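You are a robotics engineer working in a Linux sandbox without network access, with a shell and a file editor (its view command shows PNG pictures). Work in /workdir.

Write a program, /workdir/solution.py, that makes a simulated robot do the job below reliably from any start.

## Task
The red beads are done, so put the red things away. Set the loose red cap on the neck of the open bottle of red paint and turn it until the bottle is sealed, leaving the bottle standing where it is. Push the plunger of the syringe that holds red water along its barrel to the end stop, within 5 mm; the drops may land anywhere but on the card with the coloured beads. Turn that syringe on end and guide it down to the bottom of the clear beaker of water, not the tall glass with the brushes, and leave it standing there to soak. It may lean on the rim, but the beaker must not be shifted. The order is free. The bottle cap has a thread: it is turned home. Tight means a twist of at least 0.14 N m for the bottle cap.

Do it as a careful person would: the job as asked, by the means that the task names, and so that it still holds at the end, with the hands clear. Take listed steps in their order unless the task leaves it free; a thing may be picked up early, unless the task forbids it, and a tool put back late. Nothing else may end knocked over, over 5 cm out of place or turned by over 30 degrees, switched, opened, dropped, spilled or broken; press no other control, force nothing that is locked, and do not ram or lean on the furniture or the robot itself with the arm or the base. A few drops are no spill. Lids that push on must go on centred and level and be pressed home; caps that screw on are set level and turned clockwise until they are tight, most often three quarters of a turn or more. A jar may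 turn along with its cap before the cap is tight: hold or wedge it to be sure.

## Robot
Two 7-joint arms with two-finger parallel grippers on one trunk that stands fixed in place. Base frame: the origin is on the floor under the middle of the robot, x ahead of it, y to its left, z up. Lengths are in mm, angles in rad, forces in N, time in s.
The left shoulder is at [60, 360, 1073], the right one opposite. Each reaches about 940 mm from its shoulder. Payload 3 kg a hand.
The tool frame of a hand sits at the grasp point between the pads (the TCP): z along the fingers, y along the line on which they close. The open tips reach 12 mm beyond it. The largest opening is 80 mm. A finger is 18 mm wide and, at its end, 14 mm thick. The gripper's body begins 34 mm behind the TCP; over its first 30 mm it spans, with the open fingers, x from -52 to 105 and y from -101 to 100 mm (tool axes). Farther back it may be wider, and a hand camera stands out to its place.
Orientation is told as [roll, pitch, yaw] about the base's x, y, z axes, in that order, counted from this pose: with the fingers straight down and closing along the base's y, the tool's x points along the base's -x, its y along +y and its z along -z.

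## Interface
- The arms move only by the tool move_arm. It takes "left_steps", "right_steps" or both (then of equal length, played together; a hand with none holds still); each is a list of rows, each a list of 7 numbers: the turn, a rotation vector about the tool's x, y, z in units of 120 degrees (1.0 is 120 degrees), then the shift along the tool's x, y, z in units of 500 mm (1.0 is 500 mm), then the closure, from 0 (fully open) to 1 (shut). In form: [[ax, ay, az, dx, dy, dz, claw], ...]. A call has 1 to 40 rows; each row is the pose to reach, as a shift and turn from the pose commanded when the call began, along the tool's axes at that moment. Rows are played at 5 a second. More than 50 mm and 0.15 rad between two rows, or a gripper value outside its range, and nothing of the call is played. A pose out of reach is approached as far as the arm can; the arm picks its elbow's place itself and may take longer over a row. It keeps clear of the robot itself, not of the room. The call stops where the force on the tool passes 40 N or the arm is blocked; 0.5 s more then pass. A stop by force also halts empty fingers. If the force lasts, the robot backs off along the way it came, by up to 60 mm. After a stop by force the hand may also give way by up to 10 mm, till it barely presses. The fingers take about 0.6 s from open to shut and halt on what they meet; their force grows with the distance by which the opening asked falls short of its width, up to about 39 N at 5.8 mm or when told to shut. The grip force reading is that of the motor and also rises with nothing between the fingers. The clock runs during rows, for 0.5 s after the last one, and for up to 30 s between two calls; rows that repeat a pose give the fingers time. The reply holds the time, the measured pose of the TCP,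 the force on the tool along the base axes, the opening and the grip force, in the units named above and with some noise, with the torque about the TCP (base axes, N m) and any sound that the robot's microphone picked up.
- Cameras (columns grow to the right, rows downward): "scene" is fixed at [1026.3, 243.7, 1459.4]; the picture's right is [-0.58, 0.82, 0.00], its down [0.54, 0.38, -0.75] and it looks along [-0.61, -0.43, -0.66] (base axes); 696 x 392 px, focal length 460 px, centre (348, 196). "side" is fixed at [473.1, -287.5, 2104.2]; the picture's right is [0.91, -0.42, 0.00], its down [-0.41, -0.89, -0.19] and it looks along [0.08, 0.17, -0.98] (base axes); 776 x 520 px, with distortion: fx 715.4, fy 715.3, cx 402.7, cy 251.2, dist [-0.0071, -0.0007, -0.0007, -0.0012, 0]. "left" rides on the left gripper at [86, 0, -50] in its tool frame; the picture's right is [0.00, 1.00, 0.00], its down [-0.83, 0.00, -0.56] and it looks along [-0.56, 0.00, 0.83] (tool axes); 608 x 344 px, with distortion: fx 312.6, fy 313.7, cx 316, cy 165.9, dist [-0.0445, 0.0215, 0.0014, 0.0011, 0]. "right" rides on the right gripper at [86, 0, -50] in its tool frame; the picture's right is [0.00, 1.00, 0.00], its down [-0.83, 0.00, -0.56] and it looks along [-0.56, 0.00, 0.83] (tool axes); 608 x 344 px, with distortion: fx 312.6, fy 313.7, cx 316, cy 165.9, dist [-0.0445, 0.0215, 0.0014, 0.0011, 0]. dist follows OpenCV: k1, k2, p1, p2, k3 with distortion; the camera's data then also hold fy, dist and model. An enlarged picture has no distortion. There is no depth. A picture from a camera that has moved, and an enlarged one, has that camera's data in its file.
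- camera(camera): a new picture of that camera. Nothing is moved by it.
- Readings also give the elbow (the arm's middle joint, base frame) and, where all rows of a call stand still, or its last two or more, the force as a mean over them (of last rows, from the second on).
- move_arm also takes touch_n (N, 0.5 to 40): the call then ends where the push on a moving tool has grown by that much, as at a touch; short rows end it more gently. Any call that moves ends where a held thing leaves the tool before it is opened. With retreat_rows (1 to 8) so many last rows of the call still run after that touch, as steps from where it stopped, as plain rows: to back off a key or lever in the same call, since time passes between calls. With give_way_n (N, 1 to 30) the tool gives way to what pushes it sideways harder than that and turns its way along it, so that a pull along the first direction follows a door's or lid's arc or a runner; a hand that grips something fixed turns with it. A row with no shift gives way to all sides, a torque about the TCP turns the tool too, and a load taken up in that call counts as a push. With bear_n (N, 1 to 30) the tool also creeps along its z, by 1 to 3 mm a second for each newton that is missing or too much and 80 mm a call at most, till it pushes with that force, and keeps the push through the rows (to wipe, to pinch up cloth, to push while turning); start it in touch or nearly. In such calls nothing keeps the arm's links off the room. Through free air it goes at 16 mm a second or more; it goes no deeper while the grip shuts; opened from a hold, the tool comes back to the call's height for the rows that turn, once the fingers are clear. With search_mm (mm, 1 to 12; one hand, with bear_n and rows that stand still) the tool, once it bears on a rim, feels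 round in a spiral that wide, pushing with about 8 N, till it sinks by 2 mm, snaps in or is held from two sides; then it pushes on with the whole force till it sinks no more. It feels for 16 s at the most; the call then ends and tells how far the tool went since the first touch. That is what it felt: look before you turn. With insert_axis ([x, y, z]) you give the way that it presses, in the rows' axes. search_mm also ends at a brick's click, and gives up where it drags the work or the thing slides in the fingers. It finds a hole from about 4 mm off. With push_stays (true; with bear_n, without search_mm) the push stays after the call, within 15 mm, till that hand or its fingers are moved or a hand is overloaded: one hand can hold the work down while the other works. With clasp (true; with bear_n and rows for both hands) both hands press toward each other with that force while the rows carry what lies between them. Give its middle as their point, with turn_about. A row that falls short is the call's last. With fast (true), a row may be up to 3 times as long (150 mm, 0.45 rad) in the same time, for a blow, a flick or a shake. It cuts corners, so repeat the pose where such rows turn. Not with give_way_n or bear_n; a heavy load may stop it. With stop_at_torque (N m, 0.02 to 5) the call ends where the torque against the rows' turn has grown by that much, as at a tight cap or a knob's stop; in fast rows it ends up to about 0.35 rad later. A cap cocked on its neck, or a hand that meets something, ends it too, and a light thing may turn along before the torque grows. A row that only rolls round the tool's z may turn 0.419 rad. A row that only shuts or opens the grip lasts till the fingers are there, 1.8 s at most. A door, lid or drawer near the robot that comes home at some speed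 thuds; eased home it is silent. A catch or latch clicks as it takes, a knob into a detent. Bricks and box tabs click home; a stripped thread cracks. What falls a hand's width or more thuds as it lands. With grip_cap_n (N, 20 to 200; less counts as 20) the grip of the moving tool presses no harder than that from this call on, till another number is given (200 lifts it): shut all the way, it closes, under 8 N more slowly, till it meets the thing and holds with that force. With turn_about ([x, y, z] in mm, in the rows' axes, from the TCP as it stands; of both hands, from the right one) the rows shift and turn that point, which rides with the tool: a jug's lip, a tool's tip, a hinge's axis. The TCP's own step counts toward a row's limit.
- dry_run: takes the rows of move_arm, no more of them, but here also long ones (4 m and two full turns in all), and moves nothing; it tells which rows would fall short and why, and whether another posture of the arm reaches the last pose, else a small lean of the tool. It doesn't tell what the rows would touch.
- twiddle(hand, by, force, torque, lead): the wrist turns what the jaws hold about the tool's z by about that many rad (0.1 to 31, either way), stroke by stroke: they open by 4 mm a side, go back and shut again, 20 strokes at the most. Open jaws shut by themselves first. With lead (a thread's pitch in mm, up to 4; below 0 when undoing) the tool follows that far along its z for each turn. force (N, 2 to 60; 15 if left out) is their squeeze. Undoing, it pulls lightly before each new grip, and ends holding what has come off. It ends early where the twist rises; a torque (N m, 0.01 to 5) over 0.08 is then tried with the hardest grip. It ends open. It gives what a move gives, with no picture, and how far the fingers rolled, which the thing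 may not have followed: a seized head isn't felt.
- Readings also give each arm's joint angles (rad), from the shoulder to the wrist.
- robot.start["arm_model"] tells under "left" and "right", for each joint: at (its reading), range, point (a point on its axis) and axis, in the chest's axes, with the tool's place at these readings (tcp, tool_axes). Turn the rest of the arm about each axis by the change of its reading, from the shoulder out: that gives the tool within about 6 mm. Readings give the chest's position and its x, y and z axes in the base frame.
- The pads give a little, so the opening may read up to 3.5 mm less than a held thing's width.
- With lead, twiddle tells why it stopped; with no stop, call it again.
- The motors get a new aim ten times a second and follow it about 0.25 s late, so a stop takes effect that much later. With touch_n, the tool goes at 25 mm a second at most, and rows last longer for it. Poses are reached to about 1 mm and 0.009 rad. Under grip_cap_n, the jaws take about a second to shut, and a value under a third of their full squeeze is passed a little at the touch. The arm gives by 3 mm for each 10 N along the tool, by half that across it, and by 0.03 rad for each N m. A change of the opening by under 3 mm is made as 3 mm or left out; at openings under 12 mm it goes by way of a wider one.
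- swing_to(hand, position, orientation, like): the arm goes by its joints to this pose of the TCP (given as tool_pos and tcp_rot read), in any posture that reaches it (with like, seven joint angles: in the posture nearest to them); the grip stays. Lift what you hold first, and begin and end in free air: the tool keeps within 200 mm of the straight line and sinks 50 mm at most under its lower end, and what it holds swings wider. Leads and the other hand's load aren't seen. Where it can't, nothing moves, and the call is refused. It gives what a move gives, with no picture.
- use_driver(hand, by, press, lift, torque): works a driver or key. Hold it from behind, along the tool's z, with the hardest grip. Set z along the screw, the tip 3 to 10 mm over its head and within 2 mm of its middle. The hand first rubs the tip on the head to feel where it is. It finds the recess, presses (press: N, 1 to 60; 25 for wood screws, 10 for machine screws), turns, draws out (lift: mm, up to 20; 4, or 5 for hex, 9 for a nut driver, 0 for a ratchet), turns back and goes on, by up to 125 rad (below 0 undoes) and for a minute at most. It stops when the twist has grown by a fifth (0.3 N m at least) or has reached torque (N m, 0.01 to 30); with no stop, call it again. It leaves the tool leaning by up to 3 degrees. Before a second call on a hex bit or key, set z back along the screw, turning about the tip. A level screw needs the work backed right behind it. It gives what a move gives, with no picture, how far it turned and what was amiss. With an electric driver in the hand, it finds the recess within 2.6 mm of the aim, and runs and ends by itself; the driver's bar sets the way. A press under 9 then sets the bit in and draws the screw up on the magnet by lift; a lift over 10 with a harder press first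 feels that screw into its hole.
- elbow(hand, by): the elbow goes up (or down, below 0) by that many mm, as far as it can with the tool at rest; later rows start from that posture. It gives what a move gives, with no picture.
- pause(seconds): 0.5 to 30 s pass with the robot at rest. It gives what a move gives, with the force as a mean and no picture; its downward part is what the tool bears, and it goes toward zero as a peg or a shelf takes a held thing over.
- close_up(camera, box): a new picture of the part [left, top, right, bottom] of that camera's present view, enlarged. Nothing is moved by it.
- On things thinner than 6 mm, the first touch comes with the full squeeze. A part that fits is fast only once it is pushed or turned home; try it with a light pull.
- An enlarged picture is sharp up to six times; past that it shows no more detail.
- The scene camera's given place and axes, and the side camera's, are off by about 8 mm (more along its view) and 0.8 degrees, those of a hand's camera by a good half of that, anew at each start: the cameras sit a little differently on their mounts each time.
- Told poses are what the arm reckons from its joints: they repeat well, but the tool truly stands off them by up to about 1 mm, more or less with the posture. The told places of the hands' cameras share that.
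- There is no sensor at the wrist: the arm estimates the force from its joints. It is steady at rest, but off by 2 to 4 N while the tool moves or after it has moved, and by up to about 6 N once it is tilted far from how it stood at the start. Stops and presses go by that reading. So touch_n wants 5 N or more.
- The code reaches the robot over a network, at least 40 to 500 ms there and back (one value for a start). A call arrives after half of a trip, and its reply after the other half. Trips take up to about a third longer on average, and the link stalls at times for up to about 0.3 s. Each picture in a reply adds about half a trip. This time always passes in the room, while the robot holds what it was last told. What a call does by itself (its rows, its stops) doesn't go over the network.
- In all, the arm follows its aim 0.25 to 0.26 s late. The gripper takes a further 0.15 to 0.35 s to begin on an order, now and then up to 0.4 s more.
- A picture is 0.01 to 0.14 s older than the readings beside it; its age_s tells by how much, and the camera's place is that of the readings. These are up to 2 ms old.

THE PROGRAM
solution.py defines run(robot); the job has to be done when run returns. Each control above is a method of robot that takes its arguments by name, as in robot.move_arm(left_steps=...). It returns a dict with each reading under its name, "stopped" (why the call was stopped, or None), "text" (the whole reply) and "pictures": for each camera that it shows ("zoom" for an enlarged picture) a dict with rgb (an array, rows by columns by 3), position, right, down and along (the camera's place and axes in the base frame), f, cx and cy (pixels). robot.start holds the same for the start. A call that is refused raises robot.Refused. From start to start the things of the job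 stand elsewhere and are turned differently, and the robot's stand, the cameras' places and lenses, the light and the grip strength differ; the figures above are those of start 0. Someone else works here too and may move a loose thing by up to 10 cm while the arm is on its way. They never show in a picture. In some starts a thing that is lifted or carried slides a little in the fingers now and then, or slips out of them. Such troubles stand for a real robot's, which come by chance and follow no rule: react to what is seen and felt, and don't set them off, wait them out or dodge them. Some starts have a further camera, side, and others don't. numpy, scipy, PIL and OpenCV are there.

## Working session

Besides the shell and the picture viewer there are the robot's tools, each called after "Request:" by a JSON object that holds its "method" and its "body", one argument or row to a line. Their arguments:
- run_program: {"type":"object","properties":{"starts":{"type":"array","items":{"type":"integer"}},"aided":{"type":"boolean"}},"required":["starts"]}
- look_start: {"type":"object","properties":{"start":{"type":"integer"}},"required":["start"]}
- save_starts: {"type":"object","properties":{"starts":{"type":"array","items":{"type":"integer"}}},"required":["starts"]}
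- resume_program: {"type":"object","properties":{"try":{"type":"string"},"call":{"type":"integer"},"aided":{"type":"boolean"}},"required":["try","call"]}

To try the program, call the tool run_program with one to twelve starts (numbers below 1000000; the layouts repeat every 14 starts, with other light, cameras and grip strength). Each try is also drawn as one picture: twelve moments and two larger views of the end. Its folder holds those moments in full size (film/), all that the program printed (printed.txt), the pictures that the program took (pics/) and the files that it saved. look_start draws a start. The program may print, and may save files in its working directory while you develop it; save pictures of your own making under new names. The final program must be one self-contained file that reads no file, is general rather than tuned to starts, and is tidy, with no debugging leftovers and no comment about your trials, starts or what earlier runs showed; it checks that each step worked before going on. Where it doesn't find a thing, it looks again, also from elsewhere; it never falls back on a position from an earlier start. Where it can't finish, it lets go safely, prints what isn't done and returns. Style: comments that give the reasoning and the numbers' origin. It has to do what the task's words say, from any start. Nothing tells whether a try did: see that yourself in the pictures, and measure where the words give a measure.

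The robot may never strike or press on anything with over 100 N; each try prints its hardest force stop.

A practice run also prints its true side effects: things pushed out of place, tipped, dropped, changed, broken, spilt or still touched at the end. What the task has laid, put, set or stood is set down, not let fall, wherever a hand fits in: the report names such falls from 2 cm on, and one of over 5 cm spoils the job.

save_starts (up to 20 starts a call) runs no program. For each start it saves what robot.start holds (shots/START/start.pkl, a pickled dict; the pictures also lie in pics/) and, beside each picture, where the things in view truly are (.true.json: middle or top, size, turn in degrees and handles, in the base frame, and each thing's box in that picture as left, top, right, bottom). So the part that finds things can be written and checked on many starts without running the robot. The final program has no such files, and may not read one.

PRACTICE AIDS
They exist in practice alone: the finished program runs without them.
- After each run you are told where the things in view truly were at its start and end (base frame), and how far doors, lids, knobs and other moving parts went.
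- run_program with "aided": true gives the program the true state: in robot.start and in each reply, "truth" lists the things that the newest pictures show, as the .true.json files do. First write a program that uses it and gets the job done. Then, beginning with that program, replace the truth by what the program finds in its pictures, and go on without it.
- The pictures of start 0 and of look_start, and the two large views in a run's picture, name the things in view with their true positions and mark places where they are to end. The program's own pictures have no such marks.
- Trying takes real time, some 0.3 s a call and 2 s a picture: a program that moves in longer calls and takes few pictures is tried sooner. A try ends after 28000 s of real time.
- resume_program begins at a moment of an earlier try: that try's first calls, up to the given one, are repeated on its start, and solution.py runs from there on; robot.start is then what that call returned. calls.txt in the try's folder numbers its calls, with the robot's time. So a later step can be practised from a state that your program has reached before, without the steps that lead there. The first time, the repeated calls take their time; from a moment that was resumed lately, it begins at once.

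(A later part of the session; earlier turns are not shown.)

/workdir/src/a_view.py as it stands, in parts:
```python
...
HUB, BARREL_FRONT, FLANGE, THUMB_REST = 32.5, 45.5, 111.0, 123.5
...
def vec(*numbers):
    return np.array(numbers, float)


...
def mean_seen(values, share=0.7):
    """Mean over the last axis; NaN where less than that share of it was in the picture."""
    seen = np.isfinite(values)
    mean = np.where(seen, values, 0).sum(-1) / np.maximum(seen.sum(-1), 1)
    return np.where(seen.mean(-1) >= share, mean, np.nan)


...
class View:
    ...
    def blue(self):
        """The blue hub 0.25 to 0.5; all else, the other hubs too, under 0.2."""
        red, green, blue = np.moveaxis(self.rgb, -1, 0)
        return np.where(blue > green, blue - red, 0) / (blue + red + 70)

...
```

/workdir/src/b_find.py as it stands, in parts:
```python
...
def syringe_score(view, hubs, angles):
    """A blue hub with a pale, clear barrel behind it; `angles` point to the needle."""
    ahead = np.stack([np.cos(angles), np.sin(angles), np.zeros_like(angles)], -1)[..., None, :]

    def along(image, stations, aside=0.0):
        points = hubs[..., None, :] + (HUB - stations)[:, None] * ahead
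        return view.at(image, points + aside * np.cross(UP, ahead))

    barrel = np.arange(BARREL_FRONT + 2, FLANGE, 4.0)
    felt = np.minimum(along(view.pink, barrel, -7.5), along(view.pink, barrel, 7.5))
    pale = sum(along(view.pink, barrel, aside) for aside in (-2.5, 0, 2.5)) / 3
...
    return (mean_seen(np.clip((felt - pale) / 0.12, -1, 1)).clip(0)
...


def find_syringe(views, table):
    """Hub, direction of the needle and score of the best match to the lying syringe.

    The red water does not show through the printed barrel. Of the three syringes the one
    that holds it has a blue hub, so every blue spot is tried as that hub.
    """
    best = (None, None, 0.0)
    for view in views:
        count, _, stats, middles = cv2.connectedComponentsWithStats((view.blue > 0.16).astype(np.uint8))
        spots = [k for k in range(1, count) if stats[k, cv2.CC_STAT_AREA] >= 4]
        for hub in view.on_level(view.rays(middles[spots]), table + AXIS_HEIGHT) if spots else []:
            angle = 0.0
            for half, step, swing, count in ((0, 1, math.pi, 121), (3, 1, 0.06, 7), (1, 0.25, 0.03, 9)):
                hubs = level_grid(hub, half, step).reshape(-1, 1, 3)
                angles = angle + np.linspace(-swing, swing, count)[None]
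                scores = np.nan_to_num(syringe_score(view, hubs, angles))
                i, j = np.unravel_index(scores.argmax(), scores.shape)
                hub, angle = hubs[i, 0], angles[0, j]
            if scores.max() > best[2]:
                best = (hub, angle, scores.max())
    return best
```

View /workdir/view/a.png

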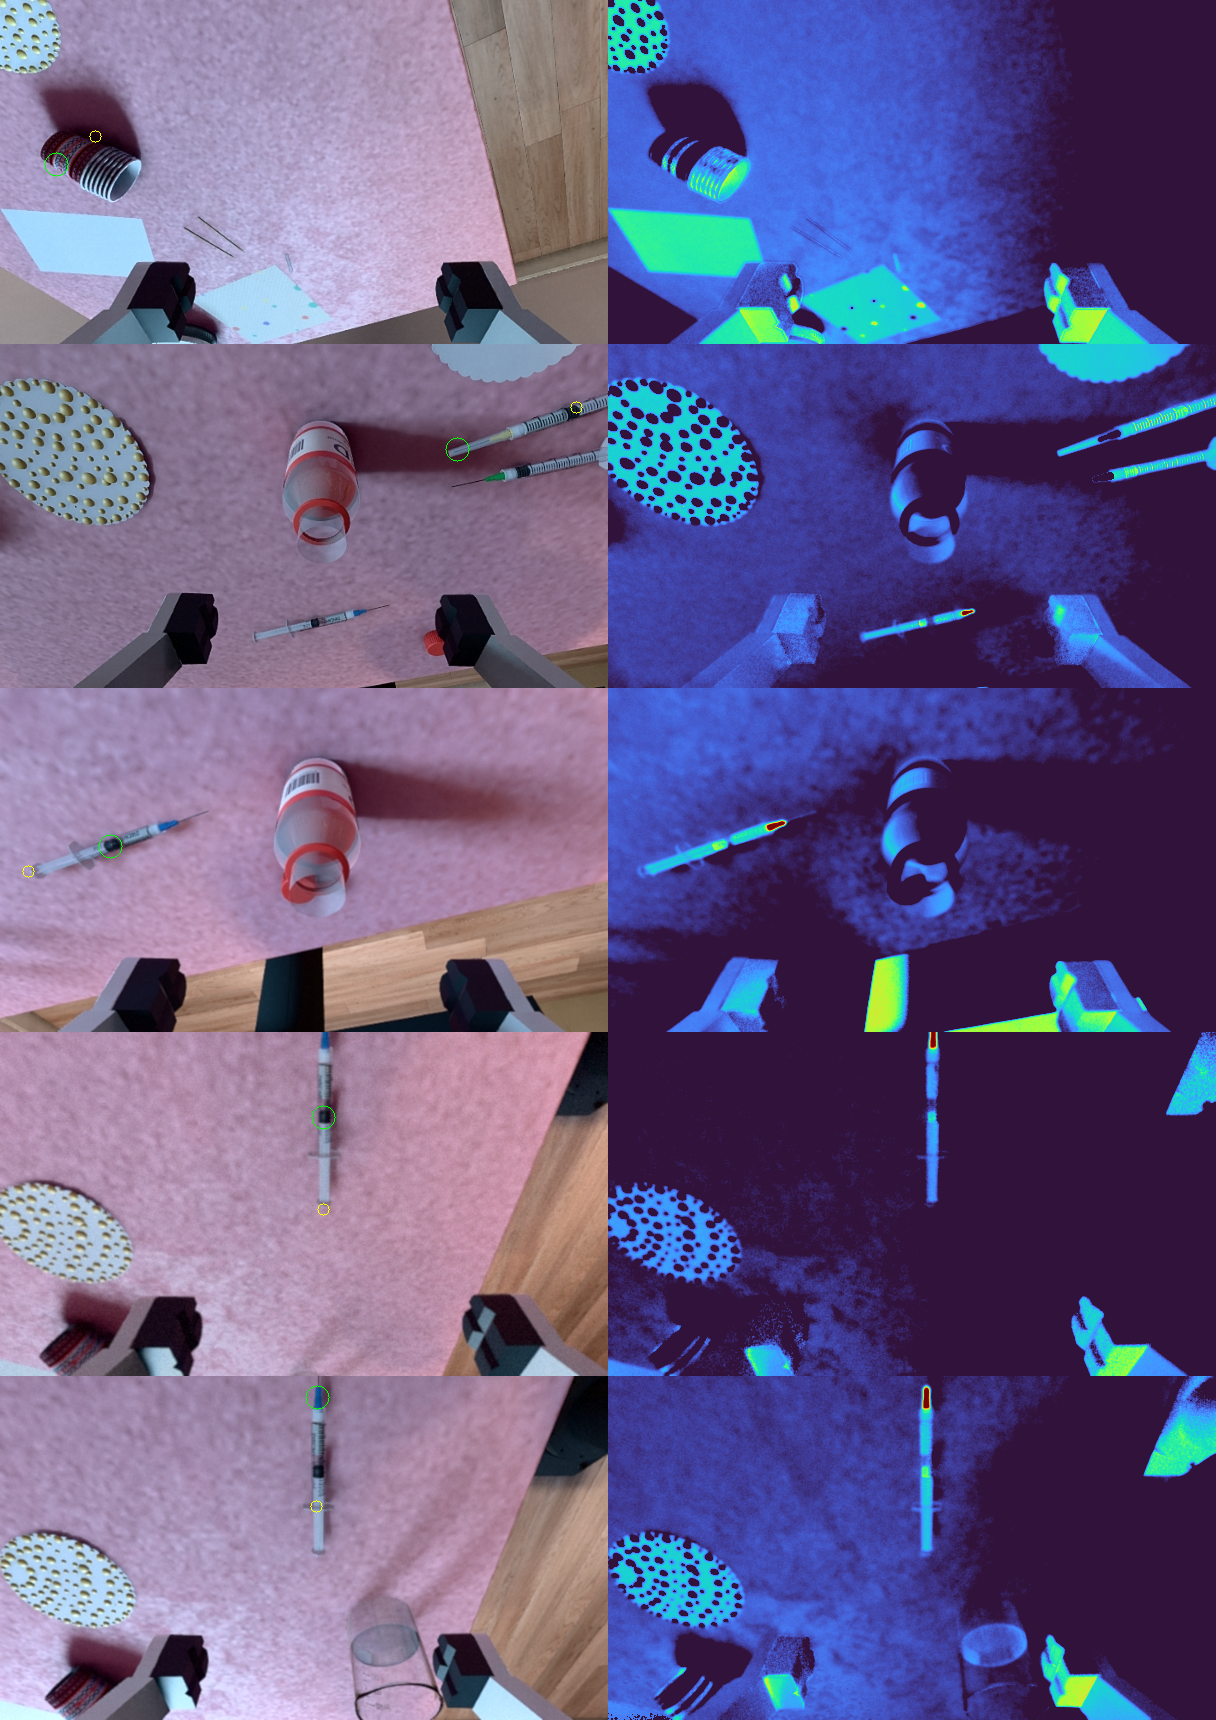

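```bash
cd /workdir && python3 - <<'E'
p='/workdir/src/b_find.py'; s=open(p).read()
s=s.replace('''    hub = sum(along(view.blue, HUB + vec(-3.5, -1, 1, 3.5), aside) for aside in (-1, 1)) / 2
    beyond = along(view.blue, HUB + vec(-11, -8.5, 8.5, 11))
    return (mean_seen(np.clip((felt - pale) / 0.12, -1, 1)).clip(0)
            * ((mean_seen(hub) - mean_seen(beyond)) / 0.25).clip(0)) ** 0.5
''','''    hub = sum(along(view.blue, HUB + vec(-4, -2, 0, 2, 4), aside) for aside in (-1, 1)) / 2
    beyond = np.maximum(along(view.blue, HUB + vec(-9, -7, 7, 9)), 0.2)
    return (mean_seen(np.clip((felt - pale) / 0.12, -1, 1)).clip(0)
            * ((mean_seen(hub) - mean_seen(beyond)) / 0.25).clip(0)) ** 0.5
''').replace("view.blue > 0.16","view.blue > 0.3").replace(">= 4]",">= 3]")
open(p,'w').write(s)
p='/workdir/src/a_view.py'; s=open(p).read()
s=s.replace("The blue hub 0.25 to 0.5; all else, the other hubs too, under 0.2.","The blue hub about 0.5; white in bluish light up to 0.3; the other hubs 0.")
open(p,'w').write(s)
E
python3 dev/t_det2.py | grep -A1 -E "^syr|syringe" | sed 's/.*\(syringe .*\)/\1/' | cut -c1-330;  python3 dev/t_det.py | sed 's/.*| syr//'
```

```text
syringe [ 1.1 -0.5] -0.7 1.12 syringez [ 0.86 -0.39] -1.1 1.15
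syringe [ 0.06 -0.35] -1.1 1.09 syringez [ 0.02 -0.57] -0.7 1.13
syringe [-0.08 -0.15] -1.1 1.11 syringez [0.02 0.2 ] 0.1 1.18
syringe [-0.61 -0.99] -1.1 1.06 syringez [-0.75 -1.04] -1.6 1.19
syringe [-1.47  1.07] -66.4 0.08 syringez [-0.92  1.26] 68.7 0.07
syringe [-0.99  0.5 ] -1.6 1.07 syringez [-0.56  0.34] 0.0 1.13
syringe [ 0.35 -0.29] -0.7 1.11 syringez [-0.04  0.26] -0.7 1.15
syringe [ 0.3  -1.02] -1.1 1.05 syringez [ 0.42 -1.04] -1.1 1.12
syringe [-0.48 -0.81] -1.1 1.27 syringez [-0.1  -0.73] 0.6 1.23
syringe [0.41 2.05] -66.4 0.10 syringez [ 0.29 -0.94] -1.1 1.21
syringe [ 0.27 -0.35] -1.1 1.10 syringez [ 0.16 -0.08] 0.9 1.13
syringe [0.56 0.43] -0.7 1.09 syringez [-0.12  0.56] -2.3 1.10
cap true [(0.29, 12, 5), (0.33, 0, 13), (0.33, 3, 13), (0.34, 0, 3), (0.36, 6, 3), (0.44, 4, 3), (0.45, 9, 15), (0.47, 10, 5), (0.51, 3, 0), (0.51, 7, 3), (0.56, 10, 0), (0.61, 5, 0)] [0.51 0.76 0.93]
--
syr true [(0.01, 4, 7), (0.03, 3, 7), (0.06, 9, 7), (0.07, 4, 9), (0.08, 4, 17), (0.1, 9, 17), (0.1, 10, 7), (0.11, 5, 7), (0.12, 4, 15), (0.15, 6, 15), (0.18, 12, 15), (0.23, 5, 15)] [0.18 0.47 0.68]
   false [(0.27, 12, 4), (0.26, 1, 4), (0.15, 12, 6), (0.09, 1, 6), (0.02, 2, 6)]
 [-0.76 -0.93] -1.9 0.67 0.1
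 [ 0.18 -0.2 ] -1.6 0.74 0.2
 [-0.54  0.65] -0.7 0.92 0.2
 [-0.9   1.88] -2.0 0.77 0.2
 [ 0.76 -0.18] -1.9 0.42 0.1
 [-0.86  1.38] -2.3 0.81 0.2
 [-1.75  0.47] -2.3 0.73 0.2
 [0.25 1.56] -0.3 0.57 0.1
 [0.01 0.16] -1.1 0.97 0.1
 [-0.6  -0.82] -1.6 0.78 0.2
 [-0.24  1.18] -1.6 0.88 0.2
 [0.62 1.1 ] -1.1 0.96 0.4
```

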